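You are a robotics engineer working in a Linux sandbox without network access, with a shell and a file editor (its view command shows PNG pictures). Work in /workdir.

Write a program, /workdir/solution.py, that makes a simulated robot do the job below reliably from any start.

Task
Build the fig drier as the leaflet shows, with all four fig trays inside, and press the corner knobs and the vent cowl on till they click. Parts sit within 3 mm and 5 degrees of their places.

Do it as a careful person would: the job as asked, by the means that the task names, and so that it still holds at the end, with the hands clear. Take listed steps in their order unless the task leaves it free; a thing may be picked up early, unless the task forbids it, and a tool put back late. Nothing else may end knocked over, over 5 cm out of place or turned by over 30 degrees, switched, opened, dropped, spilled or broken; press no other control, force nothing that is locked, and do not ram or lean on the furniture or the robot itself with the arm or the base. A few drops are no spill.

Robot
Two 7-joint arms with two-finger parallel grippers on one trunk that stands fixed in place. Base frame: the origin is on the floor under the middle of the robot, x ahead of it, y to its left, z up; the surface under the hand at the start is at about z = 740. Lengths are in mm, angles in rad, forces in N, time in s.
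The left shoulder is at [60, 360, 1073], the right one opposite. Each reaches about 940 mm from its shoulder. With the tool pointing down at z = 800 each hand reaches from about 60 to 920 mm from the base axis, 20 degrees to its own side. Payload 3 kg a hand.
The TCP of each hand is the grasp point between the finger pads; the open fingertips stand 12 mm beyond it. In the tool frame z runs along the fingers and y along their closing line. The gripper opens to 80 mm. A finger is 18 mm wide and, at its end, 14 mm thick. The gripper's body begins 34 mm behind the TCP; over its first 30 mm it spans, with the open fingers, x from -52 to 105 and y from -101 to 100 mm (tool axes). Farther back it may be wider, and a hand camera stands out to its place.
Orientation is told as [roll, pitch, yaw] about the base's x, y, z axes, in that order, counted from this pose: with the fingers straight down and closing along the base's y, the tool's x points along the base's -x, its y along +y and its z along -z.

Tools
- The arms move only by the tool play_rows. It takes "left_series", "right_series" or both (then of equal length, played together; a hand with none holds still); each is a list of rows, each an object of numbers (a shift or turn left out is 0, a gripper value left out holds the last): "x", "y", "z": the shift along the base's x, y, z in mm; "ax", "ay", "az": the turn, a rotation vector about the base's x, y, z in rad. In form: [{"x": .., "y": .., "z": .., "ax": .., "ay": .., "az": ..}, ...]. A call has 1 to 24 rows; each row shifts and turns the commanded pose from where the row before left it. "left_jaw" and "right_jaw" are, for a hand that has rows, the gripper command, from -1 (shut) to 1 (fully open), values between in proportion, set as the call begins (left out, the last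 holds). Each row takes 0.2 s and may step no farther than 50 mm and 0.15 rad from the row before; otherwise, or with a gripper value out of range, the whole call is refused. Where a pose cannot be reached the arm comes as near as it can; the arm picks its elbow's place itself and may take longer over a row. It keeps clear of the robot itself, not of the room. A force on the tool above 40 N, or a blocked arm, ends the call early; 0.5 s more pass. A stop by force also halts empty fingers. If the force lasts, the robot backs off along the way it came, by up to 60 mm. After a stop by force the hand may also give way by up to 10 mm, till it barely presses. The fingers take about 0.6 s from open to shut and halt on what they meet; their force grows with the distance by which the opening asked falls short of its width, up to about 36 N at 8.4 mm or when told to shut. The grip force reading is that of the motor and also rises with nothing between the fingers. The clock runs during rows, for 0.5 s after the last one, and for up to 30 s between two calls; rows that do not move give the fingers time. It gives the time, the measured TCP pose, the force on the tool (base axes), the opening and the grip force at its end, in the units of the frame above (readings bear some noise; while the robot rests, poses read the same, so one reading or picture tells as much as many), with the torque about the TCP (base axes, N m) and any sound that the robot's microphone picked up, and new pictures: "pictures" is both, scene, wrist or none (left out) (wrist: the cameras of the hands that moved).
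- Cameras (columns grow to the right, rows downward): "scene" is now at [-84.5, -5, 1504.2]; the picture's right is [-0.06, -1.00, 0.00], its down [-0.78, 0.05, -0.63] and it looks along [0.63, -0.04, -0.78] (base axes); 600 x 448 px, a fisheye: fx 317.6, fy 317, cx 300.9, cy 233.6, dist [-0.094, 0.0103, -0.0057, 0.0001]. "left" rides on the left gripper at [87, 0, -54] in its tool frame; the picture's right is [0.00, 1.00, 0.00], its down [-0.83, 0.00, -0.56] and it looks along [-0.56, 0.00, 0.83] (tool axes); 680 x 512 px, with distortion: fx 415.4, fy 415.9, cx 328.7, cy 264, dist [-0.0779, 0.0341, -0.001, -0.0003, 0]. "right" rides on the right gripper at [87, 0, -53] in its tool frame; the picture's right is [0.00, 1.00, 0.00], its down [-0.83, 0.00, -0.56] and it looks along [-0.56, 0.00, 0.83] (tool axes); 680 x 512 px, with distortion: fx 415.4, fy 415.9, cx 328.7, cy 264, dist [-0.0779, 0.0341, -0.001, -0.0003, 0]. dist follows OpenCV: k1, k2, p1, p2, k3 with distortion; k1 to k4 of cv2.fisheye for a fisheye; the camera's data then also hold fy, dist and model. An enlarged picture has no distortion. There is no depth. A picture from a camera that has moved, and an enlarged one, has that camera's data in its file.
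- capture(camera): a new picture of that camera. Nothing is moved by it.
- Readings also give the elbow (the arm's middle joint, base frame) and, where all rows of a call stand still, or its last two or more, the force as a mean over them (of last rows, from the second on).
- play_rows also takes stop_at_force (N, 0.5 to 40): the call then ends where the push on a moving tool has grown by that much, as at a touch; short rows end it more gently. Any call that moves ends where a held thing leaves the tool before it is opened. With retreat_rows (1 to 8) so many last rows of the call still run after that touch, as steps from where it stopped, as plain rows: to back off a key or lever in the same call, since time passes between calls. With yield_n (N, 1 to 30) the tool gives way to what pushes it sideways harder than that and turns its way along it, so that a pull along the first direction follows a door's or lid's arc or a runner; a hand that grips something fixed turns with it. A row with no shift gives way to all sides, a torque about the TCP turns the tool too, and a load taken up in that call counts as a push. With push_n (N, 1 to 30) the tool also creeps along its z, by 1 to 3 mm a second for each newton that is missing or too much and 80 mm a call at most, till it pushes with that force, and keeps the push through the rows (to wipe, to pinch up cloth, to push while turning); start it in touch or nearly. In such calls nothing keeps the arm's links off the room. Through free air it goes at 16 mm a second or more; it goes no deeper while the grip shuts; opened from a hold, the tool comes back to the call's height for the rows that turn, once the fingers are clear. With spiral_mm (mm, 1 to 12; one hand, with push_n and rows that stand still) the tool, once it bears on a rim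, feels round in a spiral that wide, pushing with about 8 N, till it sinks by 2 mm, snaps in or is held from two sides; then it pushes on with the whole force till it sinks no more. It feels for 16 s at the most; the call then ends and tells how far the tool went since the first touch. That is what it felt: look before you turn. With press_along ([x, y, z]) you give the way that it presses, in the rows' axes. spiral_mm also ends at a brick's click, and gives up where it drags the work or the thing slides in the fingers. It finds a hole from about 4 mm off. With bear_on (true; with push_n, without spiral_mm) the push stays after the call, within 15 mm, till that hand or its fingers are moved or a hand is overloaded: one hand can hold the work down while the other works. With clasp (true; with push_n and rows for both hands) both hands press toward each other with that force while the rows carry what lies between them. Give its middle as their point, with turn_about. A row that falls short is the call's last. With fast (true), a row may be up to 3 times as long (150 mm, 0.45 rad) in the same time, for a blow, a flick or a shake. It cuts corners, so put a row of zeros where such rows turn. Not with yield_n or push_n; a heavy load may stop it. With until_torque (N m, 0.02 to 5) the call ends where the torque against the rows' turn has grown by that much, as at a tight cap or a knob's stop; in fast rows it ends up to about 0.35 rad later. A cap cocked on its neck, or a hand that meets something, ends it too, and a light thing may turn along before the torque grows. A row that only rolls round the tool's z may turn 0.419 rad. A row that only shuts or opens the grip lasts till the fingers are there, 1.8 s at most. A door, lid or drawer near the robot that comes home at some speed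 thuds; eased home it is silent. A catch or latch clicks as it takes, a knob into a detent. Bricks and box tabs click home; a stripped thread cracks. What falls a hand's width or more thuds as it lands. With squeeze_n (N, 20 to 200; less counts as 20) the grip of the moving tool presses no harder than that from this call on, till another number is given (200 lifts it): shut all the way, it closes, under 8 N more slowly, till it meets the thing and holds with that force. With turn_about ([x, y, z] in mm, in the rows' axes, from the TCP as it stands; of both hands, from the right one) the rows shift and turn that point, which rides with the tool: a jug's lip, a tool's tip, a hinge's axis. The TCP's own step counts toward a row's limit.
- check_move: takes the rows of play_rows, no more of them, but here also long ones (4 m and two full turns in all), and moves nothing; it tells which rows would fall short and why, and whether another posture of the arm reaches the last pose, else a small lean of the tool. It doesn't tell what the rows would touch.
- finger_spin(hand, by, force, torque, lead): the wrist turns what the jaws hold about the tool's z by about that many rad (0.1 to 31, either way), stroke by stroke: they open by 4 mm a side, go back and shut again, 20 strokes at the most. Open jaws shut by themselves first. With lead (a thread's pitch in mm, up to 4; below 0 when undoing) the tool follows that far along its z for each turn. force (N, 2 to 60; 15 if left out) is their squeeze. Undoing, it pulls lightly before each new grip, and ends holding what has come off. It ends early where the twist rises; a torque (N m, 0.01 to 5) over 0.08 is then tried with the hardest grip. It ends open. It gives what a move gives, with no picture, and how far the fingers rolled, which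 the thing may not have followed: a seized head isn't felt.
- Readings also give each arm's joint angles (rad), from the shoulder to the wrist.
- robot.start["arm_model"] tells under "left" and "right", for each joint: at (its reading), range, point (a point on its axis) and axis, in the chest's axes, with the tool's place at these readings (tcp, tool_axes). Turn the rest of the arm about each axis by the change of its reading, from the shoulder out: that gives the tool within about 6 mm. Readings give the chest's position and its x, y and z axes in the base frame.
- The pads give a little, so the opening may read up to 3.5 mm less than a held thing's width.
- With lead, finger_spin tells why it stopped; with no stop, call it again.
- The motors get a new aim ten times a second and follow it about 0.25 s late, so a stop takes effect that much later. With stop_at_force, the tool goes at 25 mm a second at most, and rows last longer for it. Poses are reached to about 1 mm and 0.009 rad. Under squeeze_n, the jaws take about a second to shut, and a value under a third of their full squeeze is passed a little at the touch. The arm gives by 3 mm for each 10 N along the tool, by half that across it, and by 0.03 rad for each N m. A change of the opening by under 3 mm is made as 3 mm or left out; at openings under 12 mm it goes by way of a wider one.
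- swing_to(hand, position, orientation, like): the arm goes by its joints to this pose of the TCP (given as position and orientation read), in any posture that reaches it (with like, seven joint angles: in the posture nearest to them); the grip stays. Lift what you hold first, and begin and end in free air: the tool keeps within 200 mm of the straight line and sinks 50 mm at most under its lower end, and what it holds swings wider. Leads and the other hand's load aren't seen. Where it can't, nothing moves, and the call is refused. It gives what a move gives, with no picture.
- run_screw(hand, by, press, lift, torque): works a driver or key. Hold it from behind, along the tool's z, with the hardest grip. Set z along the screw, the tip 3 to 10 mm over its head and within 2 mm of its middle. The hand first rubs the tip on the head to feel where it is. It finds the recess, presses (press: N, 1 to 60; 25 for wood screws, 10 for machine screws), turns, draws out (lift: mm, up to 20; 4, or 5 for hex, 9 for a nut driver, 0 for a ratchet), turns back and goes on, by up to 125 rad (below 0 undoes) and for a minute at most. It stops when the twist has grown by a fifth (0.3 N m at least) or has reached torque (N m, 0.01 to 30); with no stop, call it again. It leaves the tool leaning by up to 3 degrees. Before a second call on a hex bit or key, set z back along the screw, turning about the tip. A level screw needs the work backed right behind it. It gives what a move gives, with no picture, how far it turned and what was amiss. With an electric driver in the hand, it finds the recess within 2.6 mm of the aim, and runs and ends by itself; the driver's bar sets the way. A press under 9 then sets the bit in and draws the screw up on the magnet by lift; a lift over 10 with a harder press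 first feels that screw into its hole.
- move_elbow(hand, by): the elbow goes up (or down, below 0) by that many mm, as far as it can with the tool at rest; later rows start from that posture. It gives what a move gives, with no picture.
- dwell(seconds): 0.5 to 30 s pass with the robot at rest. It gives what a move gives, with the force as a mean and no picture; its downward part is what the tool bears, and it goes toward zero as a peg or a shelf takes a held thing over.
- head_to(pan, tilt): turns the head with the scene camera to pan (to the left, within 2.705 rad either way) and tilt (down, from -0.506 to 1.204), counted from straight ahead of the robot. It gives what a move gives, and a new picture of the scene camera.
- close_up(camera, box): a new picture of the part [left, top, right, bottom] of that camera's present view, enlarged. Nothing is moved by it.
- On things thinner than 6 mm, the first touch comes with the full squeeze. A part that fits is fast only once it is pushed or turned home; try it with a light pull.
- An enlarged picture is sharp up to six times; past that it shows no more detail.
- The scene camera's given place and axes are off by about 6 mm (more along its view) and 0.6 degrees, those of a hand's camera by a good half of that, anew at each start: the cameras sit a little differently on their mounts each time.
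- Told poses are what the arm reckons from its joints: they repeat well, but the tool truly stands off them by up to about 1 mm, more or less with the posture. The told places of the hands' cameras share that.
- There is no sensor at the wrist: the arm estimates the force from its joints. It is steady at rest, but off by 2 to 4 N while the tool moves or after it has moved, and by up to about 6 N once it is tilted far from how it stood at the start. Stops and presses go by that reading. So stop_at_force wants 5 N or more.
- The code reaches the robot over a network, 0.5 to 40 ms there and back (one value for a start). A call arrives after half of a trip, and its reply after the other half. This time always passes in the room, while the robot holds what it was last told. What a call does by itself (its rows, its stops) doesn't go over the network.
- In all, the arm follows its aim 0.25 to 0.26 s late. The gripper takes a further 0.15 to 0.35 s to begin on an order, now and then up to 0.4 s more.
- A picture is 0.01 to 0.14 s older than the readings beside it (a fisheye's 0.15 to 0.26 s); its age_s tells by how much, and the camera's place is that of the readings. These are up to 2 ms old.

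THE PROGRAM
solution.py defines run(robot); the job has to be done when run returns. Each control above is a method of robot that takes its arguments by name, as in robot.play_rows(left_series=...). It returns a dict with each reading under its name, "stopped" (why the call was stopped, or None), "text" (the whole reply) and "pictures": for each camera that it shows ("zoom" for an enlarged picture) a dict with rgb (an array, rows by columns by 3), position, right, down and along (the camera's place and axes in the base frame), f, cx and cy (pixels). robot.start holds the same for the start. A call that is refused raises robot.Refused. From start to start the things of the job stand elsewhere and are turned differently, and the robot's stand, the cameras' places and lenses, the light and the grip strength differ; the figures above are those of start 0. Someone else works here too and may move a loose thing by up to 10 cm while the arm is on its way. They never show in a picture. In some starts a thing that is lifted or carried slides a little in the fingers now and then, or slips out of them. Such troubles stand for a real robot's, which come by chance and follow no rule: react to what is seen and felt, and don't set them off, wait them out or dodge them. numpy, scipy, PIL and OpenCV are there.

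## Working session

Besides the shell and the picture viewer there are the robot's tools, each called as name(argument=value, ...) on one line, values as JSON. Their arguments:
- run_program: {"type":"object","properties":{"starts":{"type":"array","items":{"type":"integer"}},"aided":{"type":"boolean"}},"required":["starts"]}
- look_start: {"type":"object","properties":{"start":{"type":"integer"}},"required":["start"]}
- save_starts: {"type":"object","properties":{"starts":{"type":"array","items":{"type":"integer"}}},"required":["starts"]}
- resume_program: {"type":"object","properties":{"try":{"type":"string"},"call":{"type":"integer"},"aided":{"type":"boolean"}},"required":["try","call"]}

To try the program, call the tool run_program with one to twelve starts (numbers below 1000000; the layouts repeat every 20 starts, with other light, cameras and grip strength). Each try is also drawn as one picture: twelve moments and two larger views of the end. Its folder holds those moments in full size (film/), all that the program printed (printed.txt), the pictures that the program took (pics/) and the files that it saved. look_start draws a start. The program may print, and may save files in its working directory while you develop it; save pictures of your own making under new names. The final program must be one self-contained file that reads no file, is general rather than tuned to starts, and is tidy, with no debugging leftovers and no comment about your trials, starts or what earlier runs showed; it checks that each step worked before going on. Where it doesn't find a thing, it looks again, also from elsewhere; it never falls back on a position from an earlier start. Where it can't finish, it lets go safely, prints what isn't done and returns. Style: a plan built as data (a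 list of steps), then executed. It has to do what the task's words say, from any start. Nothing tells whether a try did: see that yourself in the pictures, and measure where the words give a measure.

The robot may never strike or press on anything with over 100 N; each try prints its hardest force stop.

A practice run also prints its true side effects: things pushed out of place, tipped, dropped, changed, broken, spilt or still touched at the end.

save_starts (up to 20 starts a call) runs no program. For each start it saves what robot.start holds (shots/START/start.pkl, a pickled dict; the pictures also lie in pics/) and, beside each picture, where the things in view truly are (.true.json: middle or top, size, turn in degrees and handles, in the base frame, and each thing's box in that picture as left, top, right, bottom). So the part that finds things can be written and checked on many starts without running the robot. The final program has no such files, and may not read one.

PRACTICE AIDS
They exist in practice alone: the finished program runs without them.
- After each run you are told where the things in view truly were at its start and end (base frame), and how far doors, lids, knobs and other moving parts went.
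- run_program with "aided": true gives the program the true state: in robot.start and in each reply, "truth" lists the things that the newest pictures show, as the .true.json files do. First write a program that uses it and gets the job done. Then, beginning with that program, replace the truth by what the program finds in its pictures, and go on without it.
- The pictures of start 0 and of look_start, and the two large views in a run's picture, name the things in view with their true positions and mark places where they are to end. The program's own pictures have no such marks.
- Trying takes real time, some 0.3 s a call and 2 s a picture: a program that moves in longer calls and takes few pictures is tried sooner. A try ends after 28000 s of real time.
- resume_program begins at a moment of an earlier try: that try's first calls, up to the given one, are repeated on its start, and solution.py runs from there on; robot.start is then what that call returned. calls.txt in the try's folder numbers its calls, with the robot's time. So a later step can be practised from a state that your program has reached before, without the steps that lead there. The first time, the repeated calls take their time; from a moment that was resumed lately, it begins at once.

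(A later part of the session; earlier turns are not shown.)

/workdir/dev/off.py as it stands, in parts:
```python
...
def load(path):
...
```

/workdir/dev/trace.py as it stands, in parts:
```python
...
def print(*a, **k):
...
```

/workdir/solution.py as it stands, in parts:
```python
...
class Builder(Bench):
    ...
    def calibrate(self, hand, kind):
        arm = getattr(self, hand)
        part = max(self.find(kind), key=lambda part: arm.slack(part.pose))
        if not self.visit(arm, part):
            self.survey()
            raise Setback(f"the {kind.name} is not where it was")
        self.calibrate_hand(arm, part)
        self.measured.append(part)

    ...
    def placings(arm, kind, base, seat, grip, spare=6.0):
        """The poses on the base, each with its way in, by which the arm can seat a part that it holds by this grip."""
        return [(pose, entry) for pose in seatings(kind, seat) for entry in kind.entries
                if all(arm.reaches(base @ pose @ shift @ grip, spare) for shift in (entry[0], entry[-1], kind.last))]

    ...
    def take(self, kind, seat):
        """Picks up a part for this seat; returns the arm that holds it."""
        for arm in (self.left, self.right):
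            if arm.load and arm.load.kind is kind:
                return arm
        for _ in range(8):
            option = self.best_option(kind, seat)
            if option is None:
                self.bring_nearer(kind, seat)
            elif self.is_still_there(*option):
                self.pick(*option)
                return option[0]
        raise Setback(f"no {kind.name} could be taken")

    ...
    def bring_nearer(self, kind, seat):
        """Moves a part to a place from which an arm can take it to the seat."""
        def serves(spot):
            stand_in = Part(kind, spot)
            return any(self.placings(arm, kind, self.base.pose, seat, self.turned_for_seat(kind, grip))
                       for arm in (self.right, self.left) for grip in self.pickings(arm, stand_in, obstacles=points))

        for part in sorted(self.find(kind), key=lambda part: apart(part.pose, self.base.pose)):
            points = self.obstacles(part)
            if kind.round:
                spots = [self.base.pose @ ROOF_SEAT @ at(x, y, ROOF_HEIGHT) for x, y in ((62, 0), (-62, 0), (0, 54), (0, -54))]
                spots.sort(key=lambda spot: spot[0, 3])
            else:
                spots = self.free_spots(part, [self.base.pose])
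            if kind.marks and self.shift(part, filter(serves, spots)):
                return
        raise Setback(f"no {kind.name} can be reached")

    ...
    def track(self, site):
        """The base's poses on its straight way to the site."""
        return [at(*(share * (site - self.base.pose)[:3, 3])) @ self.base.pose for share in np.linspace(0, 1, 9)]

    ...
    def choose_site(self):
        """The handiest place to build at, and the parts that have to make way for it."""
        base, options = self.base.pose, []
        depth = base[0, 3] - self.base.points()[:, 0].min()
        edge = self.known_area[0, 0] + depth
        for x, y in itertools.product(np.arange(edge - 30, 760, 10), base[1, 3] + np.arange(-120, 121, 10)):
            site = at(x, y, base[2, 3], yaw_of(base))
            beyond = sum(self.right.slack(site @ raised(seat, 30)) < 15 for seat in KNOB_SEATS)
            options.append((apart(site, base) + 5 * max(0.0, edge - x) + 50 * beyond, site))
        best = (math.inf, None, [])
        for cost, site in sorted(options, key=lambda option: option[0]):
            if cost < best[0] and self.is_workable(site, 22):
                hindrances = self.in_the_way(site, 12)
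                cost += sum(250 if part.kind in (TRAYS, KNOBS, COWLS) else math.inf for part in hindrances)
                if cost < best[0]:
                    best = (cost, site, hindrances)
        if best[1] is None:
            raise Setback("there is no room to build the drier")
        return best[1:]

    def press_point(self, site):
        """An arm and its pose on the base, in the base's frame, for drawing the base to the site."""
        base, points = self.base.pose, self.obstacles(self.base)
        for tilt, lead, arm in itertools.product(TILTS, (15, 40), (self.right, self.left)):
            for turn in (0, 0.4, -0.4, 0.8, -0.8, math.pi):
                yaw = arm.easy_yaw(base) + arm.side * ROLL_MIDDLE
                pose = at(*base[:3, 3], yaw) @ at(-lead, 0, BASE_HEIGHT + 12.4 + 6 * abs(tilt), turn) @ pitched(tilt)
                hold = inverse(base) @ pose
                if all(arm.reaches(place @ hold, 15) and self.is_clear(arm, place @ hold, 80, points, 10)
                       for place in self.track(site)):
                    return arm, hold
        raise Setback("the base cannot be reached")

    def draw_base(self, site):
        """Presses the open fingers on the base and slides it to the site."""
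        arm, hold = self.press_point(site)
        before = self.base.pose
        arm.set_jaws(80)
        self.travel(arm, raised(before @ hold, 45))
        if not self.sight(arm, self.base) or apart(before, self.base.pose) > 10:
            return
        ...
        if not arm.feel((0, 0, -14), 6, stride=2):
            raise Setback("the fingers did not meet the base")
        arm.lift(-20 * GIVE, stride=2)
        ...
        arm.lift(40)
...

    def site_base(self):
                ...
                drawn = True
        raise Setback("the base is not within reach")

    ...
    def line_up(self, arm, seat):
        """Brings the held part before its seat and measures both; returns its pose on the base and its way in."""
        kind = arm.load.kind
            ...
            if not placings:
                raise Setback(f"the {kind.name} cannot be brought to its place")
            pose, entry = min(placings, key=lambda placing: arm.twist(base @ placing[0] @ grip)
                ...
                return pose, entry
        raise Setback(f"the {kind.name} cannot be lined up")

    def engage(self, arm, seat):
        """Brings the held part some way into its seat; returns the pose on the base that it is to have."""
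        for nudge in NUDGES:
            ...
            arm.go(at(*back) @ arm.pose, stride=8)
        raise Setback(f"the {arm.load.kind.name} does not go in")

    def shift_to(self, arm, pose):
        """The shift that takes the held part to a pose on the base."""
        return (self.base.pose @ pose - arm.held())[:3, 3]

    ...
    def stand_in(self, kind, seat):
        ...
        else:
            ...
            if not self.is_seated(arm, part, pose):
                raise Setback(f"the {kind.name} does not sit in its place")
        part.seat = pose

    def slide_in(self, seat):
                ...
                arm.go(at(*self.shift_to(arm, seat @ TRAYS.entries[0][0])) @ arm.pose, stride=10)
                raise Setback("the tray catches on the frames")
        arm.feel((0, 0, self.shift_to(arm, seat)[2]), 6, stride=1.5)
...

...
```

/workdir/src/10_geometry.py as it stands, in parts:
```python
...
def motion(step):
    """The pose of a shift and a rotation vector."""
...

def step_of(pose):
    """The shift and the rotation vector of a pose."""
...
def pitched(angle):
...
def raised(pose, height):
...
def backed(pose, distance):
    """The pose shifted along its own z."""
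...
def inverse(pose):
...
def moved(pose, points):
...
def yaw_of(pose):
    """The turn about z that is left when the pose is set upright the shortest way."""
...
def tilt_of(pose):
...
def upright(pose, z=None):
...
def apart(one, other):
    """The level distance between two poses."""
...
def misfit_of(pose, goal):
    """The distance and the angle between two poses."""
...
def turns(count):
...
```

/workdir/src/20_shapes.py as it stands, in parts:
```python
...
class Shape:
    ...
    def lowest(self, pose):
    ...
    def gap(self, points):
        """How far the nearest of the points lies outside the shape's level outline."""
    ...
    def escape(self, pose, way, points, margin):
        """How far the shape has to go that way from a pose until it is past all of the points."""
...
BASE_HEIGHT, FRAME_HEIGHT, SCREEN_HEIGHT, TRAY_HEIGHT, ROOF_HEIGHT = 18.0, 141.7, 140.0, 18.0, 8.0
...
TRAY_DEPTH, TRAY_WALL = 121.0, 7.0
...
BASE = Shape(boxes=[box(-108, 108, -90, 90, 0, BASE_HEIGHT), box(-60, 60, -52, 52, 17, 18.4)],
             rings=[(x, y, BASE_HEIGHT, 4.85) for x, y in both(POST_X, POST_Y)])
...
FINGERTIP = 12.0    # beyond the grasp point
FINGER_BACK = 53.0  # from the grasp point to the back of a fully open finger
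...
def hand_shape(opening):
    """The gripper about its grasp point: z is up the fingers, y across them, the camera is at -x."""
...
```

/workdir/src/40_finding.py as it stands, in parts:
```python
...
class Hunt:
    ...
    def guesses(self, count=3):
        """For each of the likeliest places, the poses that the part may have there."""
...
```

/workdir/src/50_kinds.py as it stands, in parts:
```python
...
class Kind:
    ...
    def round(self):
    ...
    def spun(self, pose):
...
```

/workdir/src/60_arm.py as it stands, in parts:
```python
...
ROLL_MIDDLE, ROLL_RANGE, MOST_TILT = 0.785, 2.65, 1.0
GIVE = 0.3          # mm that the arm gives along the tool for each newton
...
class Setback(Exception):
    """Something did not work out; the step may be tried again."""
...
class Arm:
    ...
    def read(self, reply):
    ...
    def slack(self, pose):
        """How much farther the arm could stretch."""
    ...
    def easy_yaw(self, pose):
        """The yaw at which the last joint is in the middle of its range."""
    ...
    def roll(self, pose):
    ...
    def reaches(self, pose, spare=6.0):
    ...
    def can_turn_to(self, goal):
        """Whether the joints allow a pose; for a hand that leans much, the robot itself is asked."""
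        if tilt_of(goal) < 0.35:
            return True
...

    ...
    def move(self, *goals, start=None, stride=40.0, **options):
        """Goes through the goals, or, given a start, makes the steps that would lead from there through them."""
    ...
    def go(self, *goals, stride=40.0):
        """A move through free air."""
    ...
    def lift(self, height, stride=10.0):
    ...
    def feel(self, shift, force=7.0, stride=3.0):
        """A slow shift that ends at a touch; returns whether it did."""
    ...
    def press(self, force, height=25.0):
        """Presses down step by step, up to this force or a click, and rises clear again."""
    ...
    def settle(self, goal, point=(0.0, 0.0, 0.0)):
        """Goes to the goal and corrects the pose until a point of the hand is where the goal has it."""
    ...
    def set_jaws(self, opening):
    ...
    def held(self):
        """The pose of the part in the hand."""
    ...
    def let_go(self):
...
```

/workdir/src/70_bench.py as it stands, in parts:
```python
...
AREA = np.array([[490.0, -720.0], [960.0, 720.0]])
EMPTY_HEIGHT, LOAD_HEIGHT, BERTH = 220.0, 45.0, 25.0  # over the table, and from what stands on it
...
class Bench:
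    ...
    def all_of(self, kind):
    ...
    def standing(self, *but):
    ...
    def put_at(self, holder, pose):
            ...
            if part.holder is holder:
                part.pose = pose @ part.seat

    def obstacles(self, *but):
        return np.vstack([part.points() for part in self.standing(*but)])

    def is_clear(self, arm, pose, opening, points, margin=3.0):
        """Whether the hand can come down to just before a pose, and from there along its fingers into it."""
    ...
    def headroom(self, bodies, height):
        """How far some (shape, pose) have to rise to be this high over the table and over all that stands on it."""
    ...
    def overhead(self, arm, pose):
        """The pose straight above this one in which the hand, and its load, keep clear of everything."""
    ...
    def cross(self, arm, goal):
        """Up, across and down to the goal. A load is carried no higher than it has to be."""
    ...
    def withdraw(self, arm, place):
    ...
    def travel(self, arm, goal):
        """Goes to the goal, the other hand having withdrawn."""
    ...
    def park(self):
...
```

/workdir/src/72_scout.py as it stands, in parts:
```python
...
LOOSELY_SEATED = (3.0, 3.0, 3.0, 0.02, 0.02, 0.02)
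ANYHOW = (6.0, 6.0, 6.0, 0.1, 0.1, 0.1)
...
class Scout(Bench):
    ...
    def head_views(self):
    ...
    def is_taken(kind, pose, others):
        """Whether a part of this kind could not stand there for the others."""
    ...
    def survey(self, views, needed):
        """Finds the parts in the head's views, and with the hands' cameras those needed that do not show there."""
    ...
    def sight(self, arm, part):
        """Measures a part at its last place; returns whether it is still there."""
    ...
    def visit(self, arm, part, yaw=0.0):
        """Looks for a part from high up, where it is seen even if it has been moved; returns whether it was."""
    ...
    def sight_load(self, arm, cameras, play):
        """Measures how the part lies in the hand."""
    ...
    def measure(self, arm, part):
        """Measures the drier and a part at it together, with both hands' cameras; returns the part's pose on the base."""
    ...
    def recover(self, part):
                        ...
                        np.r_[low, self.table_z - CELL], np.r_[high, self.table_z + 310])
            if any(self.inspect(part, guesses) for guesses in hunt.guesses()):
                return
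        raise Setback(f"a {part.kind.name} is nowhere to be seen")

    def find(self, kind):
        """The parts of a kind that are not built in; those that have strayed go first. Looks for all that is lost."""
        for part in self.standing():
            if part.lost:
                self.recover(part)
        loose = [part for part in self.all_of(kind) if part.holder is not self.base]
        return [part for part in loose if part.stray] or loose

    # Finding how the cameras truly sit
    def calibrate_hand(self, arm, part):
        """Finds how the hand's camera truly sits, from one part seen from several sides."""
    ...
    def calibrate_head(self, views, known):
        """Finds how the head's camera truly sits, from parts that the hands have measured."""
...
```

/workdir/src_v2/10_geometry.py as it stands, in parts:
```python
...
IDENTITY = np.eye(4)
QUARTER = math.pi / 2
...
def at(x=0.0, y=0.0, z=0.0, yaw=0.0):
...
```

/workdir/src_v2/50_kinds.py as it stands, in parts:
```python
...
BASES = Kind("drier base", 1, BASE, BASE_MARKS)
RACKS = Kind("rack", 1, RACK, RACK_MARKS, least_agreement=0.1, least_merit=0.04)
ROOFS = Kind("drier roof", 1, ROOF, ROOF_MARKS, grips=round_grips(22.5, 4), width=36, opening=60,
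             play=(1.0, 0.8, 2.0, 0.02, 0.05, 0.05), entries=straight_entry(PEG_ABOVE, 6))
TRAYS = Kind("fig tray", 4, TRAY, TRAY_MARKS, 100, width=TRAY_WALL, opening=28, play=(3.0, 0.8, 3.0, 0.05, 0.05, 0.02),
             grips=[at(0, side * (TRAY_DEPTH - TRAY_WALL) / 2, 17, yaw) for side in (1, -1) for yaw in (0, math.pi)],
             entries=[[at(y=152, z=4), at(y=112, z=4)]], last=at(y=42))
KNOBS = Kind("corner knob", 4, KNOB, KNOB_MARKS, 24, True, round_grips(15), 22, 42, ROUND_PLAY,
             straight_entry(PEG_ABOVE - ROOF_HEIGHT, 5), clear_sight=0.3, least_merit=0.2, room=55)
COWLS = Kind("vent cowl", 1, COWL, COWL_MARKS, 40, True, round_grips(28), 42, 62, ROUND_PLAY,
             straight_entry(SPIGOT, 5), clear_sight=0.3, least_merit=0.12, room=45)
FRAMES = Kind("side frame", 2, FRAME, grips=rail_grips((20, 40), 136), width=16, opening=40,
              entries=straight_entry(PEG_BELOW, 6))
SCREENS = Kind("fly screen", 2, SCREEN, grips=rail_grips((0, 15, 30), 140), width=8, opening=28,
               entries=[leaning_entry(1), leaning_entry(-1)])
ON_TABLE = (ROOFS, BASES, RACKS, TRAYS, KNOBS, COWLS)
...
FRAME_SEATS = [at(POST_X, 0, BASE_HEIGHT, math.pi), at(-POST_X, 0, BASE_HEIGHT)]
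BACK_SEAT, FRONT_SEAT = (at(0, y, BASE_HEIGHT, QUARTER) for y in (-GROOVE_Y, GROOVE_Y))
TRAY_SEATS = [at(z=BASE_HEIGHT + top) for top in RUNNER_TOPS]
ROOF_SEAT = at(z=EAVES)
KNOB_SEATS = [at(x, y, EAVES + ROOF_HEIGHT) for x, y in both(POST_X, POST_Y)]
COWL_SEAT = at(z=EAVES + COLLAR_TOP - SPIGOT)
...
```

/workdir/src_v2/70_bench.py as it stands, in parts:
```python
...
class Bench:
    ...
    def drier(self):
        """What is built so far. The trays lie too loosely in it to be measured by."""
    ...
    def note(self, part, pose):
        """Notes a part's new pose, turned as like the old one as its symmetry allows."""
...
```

```bash
cd /workdir && python3 - <<'EOF'
def sub(path, old, new, count=1):
    s = open(path).read()
    assert old in s, (path, old[:60])
    open(path, 'w').write(s.replace(old, new, count))
sub('src/70_bench.py', "                part.pose = pose @ part.seat\n", "                part.note(pose @ part.seat)\n")
sub('src/70_bench.py', "np.vstack([part.points() for part in self.standing(*but)])", "np.vstack([np.zeros((0, 3))] + [part.points() for part in self.standing(*but)])")
sub('src/60_arm.py', "if tilt_of(goal) < 0.35:", "if tilt_of(goal) < 0.55:")
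sub('src/72_scout.py', """for guesses in hunt.guesses()):
                return
""", """for guesses in hunt.guesses()):
                return self.park()
""")
sub('src/72_scout.py', '''        """The parts of a kind that are not built in; those that have strayed go first. Looks for all that is lost."""
''', '''        """The parts of a kind that wait to be built in, after looking for all that is lost."""
''')
sub('src/72_scout.py', '''        loose = [part for part in self.all_of(kind) if part.holder is not self.base]
        return [part for part in loose if part.stray] or loose
''', '''        return [part for part in self.standing() if part.kind is kind and part.holder is not self.base]
''')
EOF
cat > src/75_handler.py <<'EOF'
# ---------------------------------------------------------------- taking, passing and putting down


@dataclass(eq=False)
class Hold:
    """A way for an arm to take a part where it lies."""
    arm: Arm
    part: Part
    pose: np.ndarray  # the part's, spun to suit the grip
    grip: Grip

    @cached_property
    def hand(self):
        return self.pose @ self.grip.pose


@lru_cache(maxsize=None)
def landing(kind, grip):
    """A part's pose as it meets the table: upright, or a round one as nearly so as the hand's body allows."""
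    for lean in sorted(np.arange(-2.4, 2.41, 0.08).round(2), key=abs) if kind.round else ():
        pose = raised(pitched(lean), -kind.shape.lowest(pitched(lean)))
        if hand_shape(grip.opening).lowest(pose @ grip.pose) > 1.0:
            return pose
    return IDENTITY


class Handler(Scout):
    """Moves the parts about."""

    def __init__(self, robot):
        super().__init__(robot)
        self.misses = []  # hand poses in which the fingers did not get their part
        self.known_area = AREA

    def holds(self, part, arm, grips):
        """The ways in which an arm reaches a part where it lies."""
        found = (Hold(arm, part, pose, grip) for pose in part.kind.spun(part.pose) for grip in grips)
        return [hold for hold in found if arm.reaches(hold.hand)]

    def cost(self, hold):
        missed = sum((misfit_of(hold.hand, pose) < (10, 0.2)).all() for pose in self.misses)
        return hold.arm.strain(hold.hand) + hold.grip.cost + 150 * missed

    def all_holds(self, part):
        return sorted((hold for arm in self.arms for hold in self.holds(part, arm, part.kind.grips)), key=self.cost)

    def is_open(self, hold):
        return (self.is_clear(hold.arm, hold.hand, hold.grip.opening, self.obstacles(hold.part))
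                and hold.arm.can_turn_to(hold.hand))

    def close_on(self, arm, part, grip):
        """From just before a part, looks at it once more, goes in and shuts the fingers on it."""
        if not self.sight(arm, part):
            trouble = f"the {part.kind.name} is not where it was"
        else:
            goal = part.pose @ grip.pose
            arm.settle(backed(goal, 16))
            touched = arm.feel(-goal[:3, 2] * (16 + 3 * grip.pinch), 8, stride=2 if grip.pinch else 4)
            trouble = f"the fingers met something beside the {part.kind.name}"
            if not touched or (inverse(goal) @ arm.pose)[2, 3] < 2 + grip.pinch:
                if touched and grip.pinch:
                    arm.go(backed(arm.pose, -1.5))
                arm.set_jaws(0)
                if abs(arm.opening - grip.width) < 4:
                    arm.load, arm.grip, arm.lie = part, grip, inverse(grip.pose)
                    part.holder, part.doubts = None, 0
                    return
                trouble = f"the fingers missed the {part.kind.name}"
                arm.set_jaws(grip.opening)
            self.misses.append(goal)
        arm.go(backed(arm.pose, 45), stride=15)
        part.doubts += 1
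        part.lost = part is not arm.mate.load and (part.stray or part.doubts > 1)
        raise Setback(trouble)

    def pick(self, hold):
        """Picks a part up unless it turns out to have been moved; returns whether it did."""
        arm, part = hold.arm, hold.part
        part.pose = hold.pose
        if not part.stray:
            arm.set_jaws(80)
            if not self.visit(arm, part, yaw_of(hold.hand)) or (misfit_of(part.pose, hold.pose) > (12, 0.15)).any():
                return False
        arm.set_jaws(hold.grip.opening)
        self.travel(arm, backed(part.pose @ hold.grip.pose, 35))
        self.close_on(arm, part, hold.grip)
        if part.kind is TRAYS and self.building:
            on_base = moved(inverse(self.base.pose), part.points())
            if BASE.gap(on_base) < -10 and on_base[:, 1].mean() > 30:  # it sticks out of the drier
                arm.go(at(*self.base.pose[:3, :3] @ (0, 110 - on_base[:, 1].min(), 3)) @ arm.pose, stride=8)
        arm.lift(30)
        if hold.grip.pinch:
            self.sight_load(arm, [arm], ANYHOW)
        return True

    def put_down(self, arm, pose):
        self.travel(arm, raised(pose, 25) @ inverse(arm.lie))
        self.sight_load(arm, [arm], arm.load.kind.play)
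        arm.settle(raised(pose, 20) @ inverse(arm.lie))
        arm.feel((0, 0, -22), 6, stride=2)
        part = arm.let_go()
        part.lost, part.stray = tilt_of(pose) > 0.1, False
        part.pose = part.pose if part.lost else upright(part.pose, pose[2, 3])
        arm.go(backed(arm.pose, 35), stride=10)

    def free_spots(self, part, keep_off):
        """Places on the table for a part, the nearest first, that keep clear of these poses of the base."""
        kind, (low, high) = part.kind, self.known_area
        others, points = self.standing(part), self.obstacles(part)
        spots = [at(x, y, self.table_z, yaw) for x in np.arange(low[0], high[0], 15) for y in np.arange(low[1], high[1], 15)
                 for yaw in ((0.0,) if kind.round else (0.0, QUARTER))]
        if kind.round:
            low = low + (40, 0)  # it may roll
        for spot in sorted(spots, key=lambda spot: apart(spot, part.pose)):
            outline = moved(spot, kind.shape.points[::3])
            if ((outline[:, :2] > low) & (outline[:, :2] < high)).all() \
                    and all(BASE.gap(moved(inverse(pose), outline)) > kind.room + 10 for pose in keep_off) \
                    and not self.is_taken(kind, spot, others) \
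                    and kind.shape.gap(moved(inverse(spot), points)) > (35 if kind.round else 15):
                yield spot

    def landing_at(self, spot, arm, part, grip):
        """A pose at the spot in which the arm can set down a part that it holds by this grip, if there is one."""
        poses = [pose @ landing(part.kind, grip) for pose in part.kind.spun(spot)]
        for pose in sorted(poses, key=lambda pose: arm.strain(pose @ grip.pose)):
            if arm.reaches(pose @ grip.pose, 15) and self.is_open(Hold(arm, part, pose, grip)):
                return pose
        return None

    def shift(self, part, spots):
        """Sets a part down, as upright as can be, at the first of the spots to which an arm can carry it."""
        holds = sorted(self.all_holds(part), key=lambda hold: tilt_of(landing(part.kind, hold.grip)))
        holds = list(itertools.islice(filter(self.is_open, holds), 8))
        for spot, hold in ((spot, hold) for spot in (spots if holds else ()) for hold in holds):
            pose = self.landing_at(spot, hold.arm, part, hold.grip)
            if pose is not None:
                if self.pick(hold):
                    self.put_down(hold.arm, pose)
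                return True
        return False

    def put_back(self, arm):
        """Sets down what the hand holds: in its place in the rack, or on the table."""
        part = arm.load
        if part.kind.marks:
            poses = (self.landing_at(spot, arm, part, arm.grip) for spot in self.free_spots(part, [self.base.pose]))
        else:
            poses = (pose for pose in part.kind.spun(self.all_of(RACKS)[0].pose @ part.seat)
                     if arm.reaches(pose @ arm.grip.pose, 0))
        flat = at(*arm.held()[:2, 3], self.table_z) @ at(*-arm.held()[:3, 3]) @ arm.held()
        flat = raised(flat, self.headroom([(part.kind.shape, flat)], BERTH) - BERTH)
        self.put_down(arm, next((pose for pose in poses if pose is not None), flat))

    def meetings(self, giver, kind, held, grip):
        """Poses in the air, the best first, in which a part that is held so can be taken by the other hand."""
        hand, ups = hand_shape(80), [held[:3, 2], grip.pose[:3, 2]][::giver.side]
        if abs(ups[0] @ ups[1]) > 0.5 or hand.escape(grip.pose, grip.pose[:3, 2], moved(held, hand.skin), 20):
            return []
        turn = Rotation.align_vectors([(0, 1, 1), (0, -1, 1)], ups)[0].as_rotvec()
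        found = []
        for y, yaw in itertools.product((0, 130, -130, 260, -260), (0, 0.35, -0.35)):
            pose = at(620, y, self.table_z + 200, yaw) @ motion([0, 0, 0, *turn]) @ at(*-kind.middle)
            hands = ((giver, held), (giver.mate, grip.pose))
            if all(arm.reaches(pose @ place, 40) for arm, place in hands):
                pose = raised(pose, -200)
                rise = self.headroom([(kind.shape, pose)] + [(hand, pose @ place) for _, place in hands], LOAD_HEIGHT)
                found.append((rise + sum(arm.strain(pose @ place) for arm, place in hands), raised(pose, rise + 15)))
        return [pose for _, pose in sorted(found, key=lambda entry: entry[0])]

    def hand_over(self, giver, grip, pose):
        """Passes the held part to the other hand, which takes it by this grip."""
        taker, part = giver.mate, giver.load
        self.withdraw(taker, taker.rest)
        self.cross(giver, pose @ inverse(giver.lie))
        taker.set_jaws(80)
        self.cross(taker, backed(giver.held() @ grip.pose, 110))
        for play in (ANYHOW, LOOSELY_SEATED):
            self.sight_load(giver, self.arms, play)
            part.pose, part.stray = giver.held(), True
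            taker.go(backed(part.pose @ grip.pose, 35), stride=20)
        taker.set_jaws(grip.opening)
        self.close_on(taker, part, grip)
        giver.let_go()
        giver.go(backed(giver.pose, 110), stride=15)
        self.withdraw(giver, giver.rest)
        self.sight_load(taker, [taker], part.kind.play)


EOF
cat > src/80_builder.py <<'EOF'
# ---------------------------------------------------------------- the job

NUDGES = [(0.0, 0.0), (0.0, 0.0), (0.8, 0.0), (-0.8, 0.0), (0.0, 0.8), (0.0, -0.8)]
LEANS = (0.0, 0.1, -0.1, 0.2, -0.2, 0.3, -0.3, 0.4, -0.4, 0.5, -0.5)


class Builder(Handler):
    """Builds the drier."""

    def __init__(self, robot):
        super().__init__(robot)
        self.measured = []

    # Getting ready

    def look_round(self):
        self.survey(self.head_views(), (ROOFS, BASES, RACKS, TRAYS))

    def calibrate(self, hand, kind):
        arm = getattr(self, hand)
        part = max(self.find(kind), key=lambda part: arm.slack(part.pose))
        if not self.visit(arm, part):
            raise Setback(f"the {kind.name} is not where it was")
        self.calibrate_hand(arm, part)
        self.measured.append(part)

    def take_stock(self):
        self.table_z = float(np.mean([part.pose[2, 3] for part in self.measured]))
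        self.survey(self.calibrate_head(self.head_views(), self.measured), ON_TABLE)
        points = self.obstacles()
        self.known_area = np.array([points[:, :2].min(0), points[:, :2].max(0)])

    # Getting a part into a hand that can bring it to its seat

    def placings(self, arm, kind, seat, grip, spare=6.0, base=None):
        """The poses on the base, each with its way in, by which the arm can seat a part that it holds by this grip."""
        if not grip.seats or kind is TRAYS and arm is self.right:
            return
        base = self.base.pose if base is None else base
        found = [(pose, entry) for pose in ([seat] if kind is TRAYS else kind.spun(seat)) for entry in kind.entries
                 if all(arm.reaches(base @ pose @ shift @ grip.pose, spare) for shift in (entry[0], entry[-1], kind.last))]
        for pose, entry in sorted(found, key=lambda placing: arm.strain(base @ placing[0] @ placing[1][0] @ grip.pose)):
            if tilt_of(grip.pose) < 0.05 or self.is_clear(arm, base @ pose @ grip.pose, grip.opening, self.obstacles()):
                yield pose, entry

    def best_hold(self, kind, parts, seat):
        """The hold by which one of the parts goes straight from where it lies to the seat, if there is one."""
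        options = []
        for arm, grip in itertools.product(self.arms, kind.grips):
            for pose, _ in itertools.islice(self.placings(arm, kind, seat, grip), 1):
                strain = arm.strain(self.base.pose @ pose @ grip.pose)
                options += [(strain + self.cost(hold) + 0.05 * apart(part.pose, self.base.pose), hold)
                            for part in parts for hold in self.holds(part, arm, [grip])]
        return next((hold for _, hold in sorted(options, key=lambda option: option[0]) if self.is_open(hold)), None)

    def routes(self, giver, kind, held, seat, passes):
        """Hand-overs (grip, pose) that bring a part to a hand that can seat it, at once or by a further one."""
        for grip in (grip for grip in kind.grips if not grip.pinch and grip.cost <= 100):
            if any(self.placings(giver.mate, kind, seat, grip)) if passes == 1 else not grip.seats:
                poses = self.meetings(giver, kind, held, grip)
                if poses and (passes == 1 or any(self.routes(giver.mate, kind, grip.pose, seat, 1))):
                    yield from ((grip, pose) for pose in poses[:4])

    def pass_on(self, arm, seat):
        """Hands the held part over toward a hand that can seat it; returns whether there was a way."""
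        self.withdraw(arm.mate, arm.mate.rest)
        for passes in (1, 2):
            for grip, pose in self.routes(arm, arm.load.kind, inverse(arm.lie), seat, passes):
                if arm.can_turn_to(pose @ inverse(arm.lie)) and arm.mate.can_turn_to(pose @ grip.pose):
                    self.hand_over(arm, grip, pose)
                    return True
        return False

    def bring_nearer(self, part, seat):
        """Moves a part on toward a pose from which it can go to the seat; returns whether there was a way."""
        kind = part.kind
        if kind.marks:
            spots = self.free_spots(part, [self.base.pose])
            kept = part.pose

            def serves(spot):
                part.pose = spot
                hold = self.best_hold(kind, [part], seat)
                part.pose = kept
                return hold is not None

            return self.shift(part, filter(serves, spots))
        for hold in self.all_holds(part):
            if self.is_open(hold) and any(any(self.routes(hold.arm, kind, hold.grip.pose, seat, passes)) for passes in (1, 2)):
                self.pick(hold)
                return True
        return False

    def fetch(self, kind, seat):
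        """Picks up a part for the seat or brings one nearer. One that has strayed goes first."""
        for stray in (True, False):
            parts = [part for part in self.find(kind) if part.stray == stray]
            hold = self.best_hold(kind, parts, seat) if parts else None
            if hold:
                self.pick(hold)
            if hold or any(self.bring_nearer(part, seat) for part in parts):
                return
        raise Setback(f"no {kind.name} can be reached")

    def take(self, kind, seat):
        """Returns an arm that holds a part for this seat."""
        for _ in range(10):
            arm = self.left if self.left.load else self.right
            if not arm.load:
                self.fetch(kind, seat)
            elif any(self.placings(arm, kind, seat, arm.grip, 2)):
                return arm
            elif kind.marks or not self.pass_on(arm, seat):
                self.put_back(arm)
        raise Setback(f"no {kind.name} could be taken")

    # The base

    def is_workable(self, base, spare):
        """Whether the arms reach all that they have to build on a base in this pose."""
        jobs = [(FRAMES, seat) for seat in FRAME_SEATS] + [(SCREENS, BACK_SEAT), (SCREENS, FRONT_SEAT), (ROOFS, ROOF_SEAT),
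                                                           (TRAYS, TRAY_SEATS[0]), (TRAYS, TRAY_SEATS[-1])]
        return all(any(any(self.placings(self.left if kind is TRAYS else self.right, kind, seat, grip, spare, base))
                       for grip in kind.grips[:2]) for kind, seat in jobs)

    def track(self, site):
        """The base's poses on its straight way to the site."""
        return [at(*(share * (site - self.base.pose)[:3, 3])) @ self.base.pose for share in np.linspace(0, 1, 9)]

    def in_the_way(self, site, spare):
        backs = [inverse(pose) for pose in self.track(site)]
        found = []
        for part in self.standing(self.base):
            if apart(part.pose, site) < 300 or apart(part.pose, self.base.pose) < 300:
                points = moved(part.pose, part.kind.shape.points[::4])
                gaps = [BASE.gap(moved(back, points)) for back in backs]
                if min(gaps) < min(spare, gaps[0] - 1) or gaps[-1] < part.kind.room + spare - 8:
                    found.append(part)
        return found

    def choose_site(self):
        """The handiest place to build at, and the parts that have to make way for it."""
        base, options = self.base.pose, []
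        depth = base[0, 3] - self.base.points()[:, 0].min()
        edge = self.known_area[0, 0] + depth
        for x, y in itertools.product(np.arange(edge - 30, 760, 10), base[1, 3] + np.arange(-120, 121, 10)):
            site = at(x, y, base[2, 3], yaw_of(base))
            beyond = sum(self.right.slack(site @ raised(seat, 30)) < 15 for seat in KNOB_SEATS)
            options.append((apart(site, base) + 5 * max(0.0, edge - x) + 50 * beyond, site))
        best = (math.inf, None, [])
        for cost, site in sorted(options, key=lambda option: option[0]):
            if cost < best[0] and self.is_workable(site, 22):
                hindrances = self.in_the_way(site, 12)
                cost += sum(250 if part.kind in (TRAYS, KNOBS, COWLS) else math.inf for part in hindrances)
                if cost < best[0]:
                    best = (cost, site, hindrances)
        if best[1] is None:
            raise Setback("there is no room to build the drier")
        return best[1:]

    def press_point(self, site):
        """An arm and its pose on the base, in the base's frame, for drawing the base to the site."""
        base, points = self.base.pose, self.obstacles(self.base)
        for lean, lead, arm in itertools.product(LEANS, (15, 40), self.arms):
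            for turn in (0, 0.4, -0.4, 0.8, -0.8, math.pi):
                yaw = arm.easy_yaw(base) + arm.side * ROLL_MIDDLE
                pose = at(*base[:3, 3], yaw) @ at(-lead, 0, BASE_HEIGHT + 12.4 + 6 * abs(lean), turn) @ pitched(lean)
                hold = inverse(base) @ pose
                if all(arm.reaches(place @ hold, 15) and self.is_clear(arm, place @ hold, 80, points, 10)
                       for place in self.track(site)):
                    return arm, hold
        raise Setback("the base cannot be reached")

    def draw_base(self, site):
        """Presses the open fingers on the base and slides it to the site."""
        arm, hold = self.press_point(site)
        arm.set_jaws(80)
        self.travel(arm, raised(self.base.pose @ hold, 45))
        if not self.sight(arm, self.base):
            return
        arm.go(raised(self.base.pose @ hold, 8))
        if not arm.feel((0, 0, -14), 6, stride=2):
            raise Setback("the fingers did not meet the base")
        arm.lift(-20 * GIVE, stride=2)
        shift = (site - self.base.pose)[:3, 3] * (1, 1, 0)
        arm.go(at(*shift) @ arm.pose, stride=10)
        arm.lift(40)
        self.put_at(self.base, at(*shift) @ self.base.pose)

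    def site_base(self):
        """Draws the base to where the arms reach all of the drier, after clearing the way."""
        self.empty_hands()
        drawn = False
        for _ in range(10):
            base, = self.find(BASES)
            if not self.visit(max(self.arms, key=lambda arm: arm.slack(base.pose)), base):
                continue
            site, hindrances = self.choose_site()
            near = apart(site, base.pose) < (30 if drawn else 5)
            if near and self.is_workable(base.pose, 12) and not self.in_the_way(base.pose, 4):
                self.building = True
                return
            if not hindrances:
                self.draw_base(site)
                drawn = True
            elif not self.shift(hindrances[0], self.free_spots(hindrances[0], self.track(site))):
                raise Setback(f"there is no room for the {hindrances[0].kind.name}")
        raise Setback("the base is not within reach")

    # Putting a part in

    def line_up(self, arm, seat):
        """Brings the held part before its seat and measures both; returns its pose on the base and its way in."""
        kind = arm.load.kind
        for _ in range(5):
            pose, entry = next(self.placings(arm, kind, seat, arm.grip, 2), (None, None))
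            if pose is None:
                raise Setback(f"the {kind.name} cannot be brought to its place")
            start = pose @ at(*entry[0][:3, 3]) @ kind.hover
            goal = self.base.pose @ start @ inverse(arm.lie)
            self.travel(arm, goal if apart(arm.pose, goal) < 30 else self.overhead(arm, goal))
            offset = (self.measure(arm, arm.load) - start)[:3, 3]
            if np.linalg.norm(offset[:2]) < 8 and offset[2] < 40:
                return pose, entry
        raise Setback(f"the {kind.name} cannot be lined up")

    def engage(self, arm, seat):
        """Brings the held part some way into its seat; returns the pose on the base that it is to have."""
        for nudge in NUDGES:
            pose, entry = self.line_up(arm, seat)
            way = [self.base.pose @ at(*nudge) @ pose @ shift @ inverse(arm.lie) for shift in entry]
            arm.settle(way[0], arm.lie[:3, 3])
            arm.move(*way[1:], start=way[0], stride=3.0 if arm.load.kind is TRAYS else 1.5, stop_at_force=10)
            error = step_of(inverse(pose @ entry[-1]) @ self.measure(arm, arm.load))
            if np.linalg.norm(error[:2]) < 4 and error[2] < 2.5 and np.linalg.norm(error[3:5]) < 0.04:
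                return pose
            back = self.shift_to(arm, pose @ entry[0] @ at(y=22)) if arm.load.kind is TRAYS else (0, 0, 15)
            arm.go(at(*back) @ arm.pose, stride=8)
        raise Setback(f"the {arm.load.kind.name} does not go in")

    def shift_to(self, arm, pose):
        """The shift that takes the held part to a pose on the base."""
        return (self.base.pose @ pose - arm.held())[:3, 3]

    def stand_in(self, arm, seat):
        """Lowers a side frame, a screen or the roof into its seat and lets go."""
        part, pose = arm.load, self.engage(arm, seat)
        for _ in range(4):
            if part.kind is SCREENS:
                arm.settle(raised(self.base.pose @ pose, -self.shift_to(arm, pose)[2]) @ inverse(arm.lie))
            above_trays = self.base.pose[2, 3] + TRAY_SEATS[-1][2, 3] + TRAY_HEIGHT + FINGERTIP + 3
            depth = self.shift_to(arm, pose)[2] - 1.0
            if seat is FRONT_SEAT:
                depth = max(depth, above_trays - arm.pose[2, 3])
            if not arm.feel((0, 0, depth), 10, stride=4):
                break
            self.measure(arm, part)
            if self.lacks(part, seat) < 5:
                break
        else:
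            arm.go(self.overhead(arm, arm.pose), stride=10)
            raise Setback(f"the {part.kind.name} jams")
        arm.let_go().pose = self.base.pose @ pose
        arm.lift(30)
        self.measure(arm, part)

    def slide_in(self, arm, seat):
        """Slides a tray in on its runners as far as the hand goes and lets go."""
        self.engage(arm, seat)
        if arm.feel(self.shift_to(arm, raised(seat @ TRAYS.last, 4)), 8, stride=5):
            if np.linalg.norm(self.shift_to(arm, seat @ TRAYS.last)) > 8:
                arm.go(at(*self.shift_to(arm, seat @ TRAYS.entries[0][0] @ at(y=22))) @ arm.pose, stride=10)
                raise Setback("the tray catches on the frames")
        arm.feel((0, 0, self.shift_to(arm, seat)[2]), 6, stride=1.5)
        part = arm.let_go()
        part.pose = self.base.pose @ seat @ at(y=(inverse(self.base.pose) @ part.pose)[1, 3])
        arm.lift(18)
        arm.go(self.behind_tray(seat, self.lacks(part, seat) + 8, 18), stride=20)

    def set_on(self, arm, seat):
        """Sets a knob on its peg or the cowl in its collar and lets go."""
        arm.clicked = False
        pose = self.engage(arm, seat)
        arm.feel((0, 0, self.shift_to(arm, pose)[2] + 1.0), 6, stride=1.5)
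        part = arm.let_go()
        part.pose, part.clicked = self.base.pose @ raised(pose, 2), arm.clicked
        arm.go(backed(arm.pose, 30), stride=10)

    # Bringing it home

    def seating(self, part, seat):
        """Of the poses on the base in which a part fills the seat, the one nearest to its own."""
        return min(part.kind.spun(seat), key=lambda pose: misfit_of(self.base.pose @ pose, part.pose)[1])

    def lacks(self, part, seat):
        """How far a part still has to go into the seat; without end if it is not on its way in."""
        kind, on_base, pose = part.kind, inverse(self.base.pose) @ part.pose, self.seating(part, seat)
        x, y, z = moved(on_base, kind.top) - moved(pose, kind.top)
        across, along, most = (z, y, 60) if kind is TRAYS else (y, z, 12)
        straight = tilt_of(on_base) < 0.15 if kind.round else misfit_of(on_base, pose)[1] < 0.08
        return along if straight and math.hypot(x, across) < 4 and -4 < along < most else math.inf

    def behind_tray(self, seat, distance, height=0.0):
        """The left hand's pose with the back of an open finger at a tray that stands out this far."""
        poses = [self.base.pose @ seat @ at(0, distance + TRAY_DEPTH / 2 + FINGER_BACK, TRAY_HEIGHT + height, yaw)
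                 for yaw in (0, math.pi)]
        return min(poses, key=lambda pose: abs(self.left.roll(pose)))

    def push_tray(self, part, seat, beyond):
        """Pushes a tray that lies on its runners to the middle, or a little beyond."""
        arm, out = self.left, self.lacks(part, seat)
        self.travel(arm, self.behind_tray(seat, out + 8, 18))
        arm.set_jaws(80)
        arm.settle(self.behind_tray(seat, out + 6))
        arm.feel((self.behind_tray(seat, -beyond) - arm.pose)[:3, 3], 8, stride=4)
        reached = (arm.pose - self.behind_tray(seat, 0))[:3, 3] @ self.base.pose[:3, 1]
        arm.go(self.behind_tray(seat, reached + 5), self.behind_tray(seat, reached + 5, 60), stride=15)
        part.pose = self.base.pose @ seat @ at(y=max(reached, 0.0))
        self.measure(arm, part)

    def press_on(self, part):
        """Presses the shut fingertips on the top of a part: firmly where it is to click."""
        top, points = moved(part.pose, part.kind.top), self.obstacles(part)
        options = [(arm, at(*top, yaw_of(arm.pose) + turn) @ pitched(lean) @ at(-7 * np.sign(lean), 0, FINGERTIP + 4))
                   for arm in self.arms for turn in turns(12) for lean in (0, 0.15, -0.15, 0.3, -0.3)]
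        for arm, pose in sorted(options, key=lambda option: 200 * tilt_of(option[1])
                                + misfit_of(option[1], option[0].pose) @ (1, 50)):
            if arm.reaches(raised(pose, 15), 3) and self.is_clear(arm, pose, 0, points):
                break
        else:
            raise Setback(f"the {part.kind.name} cannot be reached")
        self.travel(arm, raised(pose, 12))
        arm.set_jaws(0)
        arm.settle(raised(pose, 6))
        arm.feel((0, 0, -25), 6, stride=2)
        arm.press(28 if part.kind.round else 8)
        part.clicked = part.kind.round and arm.clicked
        if not part.clicked:
            arm.set_jaws(80)
            self.measure(arm, part)

    def build_in(self, kind, seat, put_in):
        """Puts a part in its seat, unless it has fallen into it, and brings it home."""
        part = next((part for part in self.find(kind) if not part.doubts and self.lacks(part, seat) < math.inf), None)
        if part is None:
            arm = self.take(kind, seat)
            part = arm.load
            put_in(self, arm, seat)
        for count in range(4):
            lack = self.lacks(part, seat)
            if part.clicked or ((count > 1 and lack < 0.8) if kind.round else lack < 1.7):
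                part.holder, part.seat = self.base, self.seating(part, seat)
                return self.put_at(self.base, self.base.pose)
            if lack == math.inf:
                break
            self.push_tray(part, seat, 0.3 + 1.2 * count) if kind is TRAYS else self.press_on(part)
        part.stray, part.doubts = True, 1
        raise Setback(f"the {kind.name} does not sit in its place")

    def empty_hands(self):
        for arm in self.arms:
            if arm.load:
                self.put_back(arm)

    def finish(self):
        self.empty_hands()
        self.park()


EOF
cat > src/90_plan.py <<'EOF'
# ---------------------------------------------------------------- the plan

TRIES = 6
CLEAR_AWAY = ("take the hands clear", Builder.finish)
PLAN = [
    ("find the parts", Builder.look_round),
    ("calibrate the right hand's camera", Builder.calibrate, "right", ROOFS),
    ("calibrate the left hand's camera", Builder.calibrate, "left", TRAYS),
    ("take stock of the parts", Builder.take_stock),
    ("draw the base within reach", Builder.site_base),
    *((f"peg side frame {number} into the base", Builder.build_in, FRAMES, seat, Builder.stand_in)
      for number, seat in enumerate(FRAME_SEATS, 1)),
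    ("slide the back screen down", Builder.build_in, SCREENS, BACK_SEAT, Builder.stand_in),
    *((f"slide fig tray {number} in", Builder.build_in, TRAYS, seat, Builder.slide_in)
      for number, seat in enumerate(TRAY_SEATS, 1)),
    ("slide the front screen down", Builder.build_in, SCREENS, FRONT_SEAT, Builder.stand_in),
    ("set the roof on the pegs", Builder.build_in, ROOFS, ROOF_SEAT, Builder.stand_in),
    *((f"press corner knob {number} on till it clicks", Builder.build_in, KNOBS, seat, Builder.set_on)
      for number, seat in enumerate(KNOB_SEATS, 1)),
    ("press the vent cowl on till it clicks", Builder.build_in, COWLS, COWL_SEAT, Builder.set_on),
    CLEAR_AWAY,
]


def carry_out(builder, name, action, *arguments):
    """Tries a step a few times; returns whether it was done."""
    for _ in range(TRIES):
        try:
            action(builder, *arguments)
            return True
        except (Setback, builder.robot.Refused) as trouble:
            print(f"{name}: {trouble}")
    return False


def run(robot):
    builder = Builder(robot)
    for number, step in enumerate(PLAN):
        if not carry_out(builder, *step):
            carry_out(builder, *CLEAR_AWAY)
            print("Not done: " + "; ".join(name for name, *_ in PLAN[number:]))
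            return
    print("The fig drier is built.")
EOF
cat src/*.py > /tmp/t.py && python3 -c "
import time;t=time.time();exec(open('/tmp/t.py').read());print(time.time()-t)
for k in (*ON_TABLE,FRAMES,SCREENS): print(k.name,len(k.shape.skin),k.middle,k.top,len(k.grips))
for k in (KNOBS,COWLS): print([ (round(tilt_of(g.pose),2),round(tilt_of(landing(k,g)),2)) for g in k.grips])
print(len(hand_shape(80).skin))
"
```

```text
1.1308114528656006
drier roof 1362 [ 0.  0. 12.] [ 0.  0. 24.] 22
drier base 2106 [0.  0.  9.2] [ 0.   0.  18.4] 0
rack 1544 [0. 0. 9.] [ 0.  0. 18.] 0
fig tray 1054 [0. 0. 9.] [0. 0. 1.] 44
corner knob 160 [ 0.  0. 10.] [ 0.  0. 20.] 42
vent cowl 320 [ 0.   0.  17.5] [ 0.  0. 35.] 42
side frame 2836 [ 6.5   0.   72.95] [  0.    0.  141.7] 84
fly screen 1176 [ 0.  0. 70.] [  0.   0. 140.] 98
[(3.0, 0.0), (2.85, 2.4), (2.7, 2.24), (2.55, 2.08), (2.4, 1.92), (2.25, 1.76), (2.1, 1.68), (1.95, 1.52), (1.8, 1.36), (1.65, 1.2), (1.5, 1.04), (1.35, 0.88), (1.2, 0.72), (1.05, 0.56), (0.9, 0.4), (0.75, 0.32), (0.6, 0.16), (0.45, 0.0), (0.3, 0.0), (0.15, 0.0), (0.0, 0.0), (0.15, 0.0), (0.3, 0.0), (0.45, 0.0), (0.6, 0.0), (0.75, 0.0), (0.9, 0.08), (1.05, 0.24), (1.2, 0.32), (1.35, 0.48), (1.5, 0.64), (1.65, 0.8), (1.8, 0.96), (1.95, 1.12), (2.1, 1.28), (2.25, 1.44), (2.4, 1.6), (2.55, 1.76), (2.7, 1.84), (2.85, 2.0), (3.0, 2.16), (3.13, 2.32)]
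[(3.0, 2.4), (2.85, 2.4), (2.7, 2.24), (2.55, 2.0), (2.4, 1.92), (2.25, 1.76), (2.1, 1.6), (1.95, 1.44), (1.8, 1.28), (1.65, 1.12), (1.5, 0.96), (1.35, 0.8), (1.2, 0.64), (1.05, 0.48), (0.9, 0.32), (0.75, 0.16), (0.6, 0.08), (0.45, 0.0), (0.3, 0.0), (0.15, 0.0), (0.0, 0.0), (0.15, 0.0), (0.3, 0.0), (0.45, 0.0), (0.6, 0.0), (0.75, 0.0), (0.9, 0.0), (1.05, 0.0), (1.2, 0.16), (1.35, 0.32), (1.5, 0.48), (1.65, 0.56), (1.8, 0.8), (1.95, 0.96), (2.1, 1.12), (2.25, 1.28), (2.4, 1.44), (2.55, 1.6), (2.7, 1.76), (2.85, 1.92), (3.0, 2.08), (3.13, 2.24)]
3796
```

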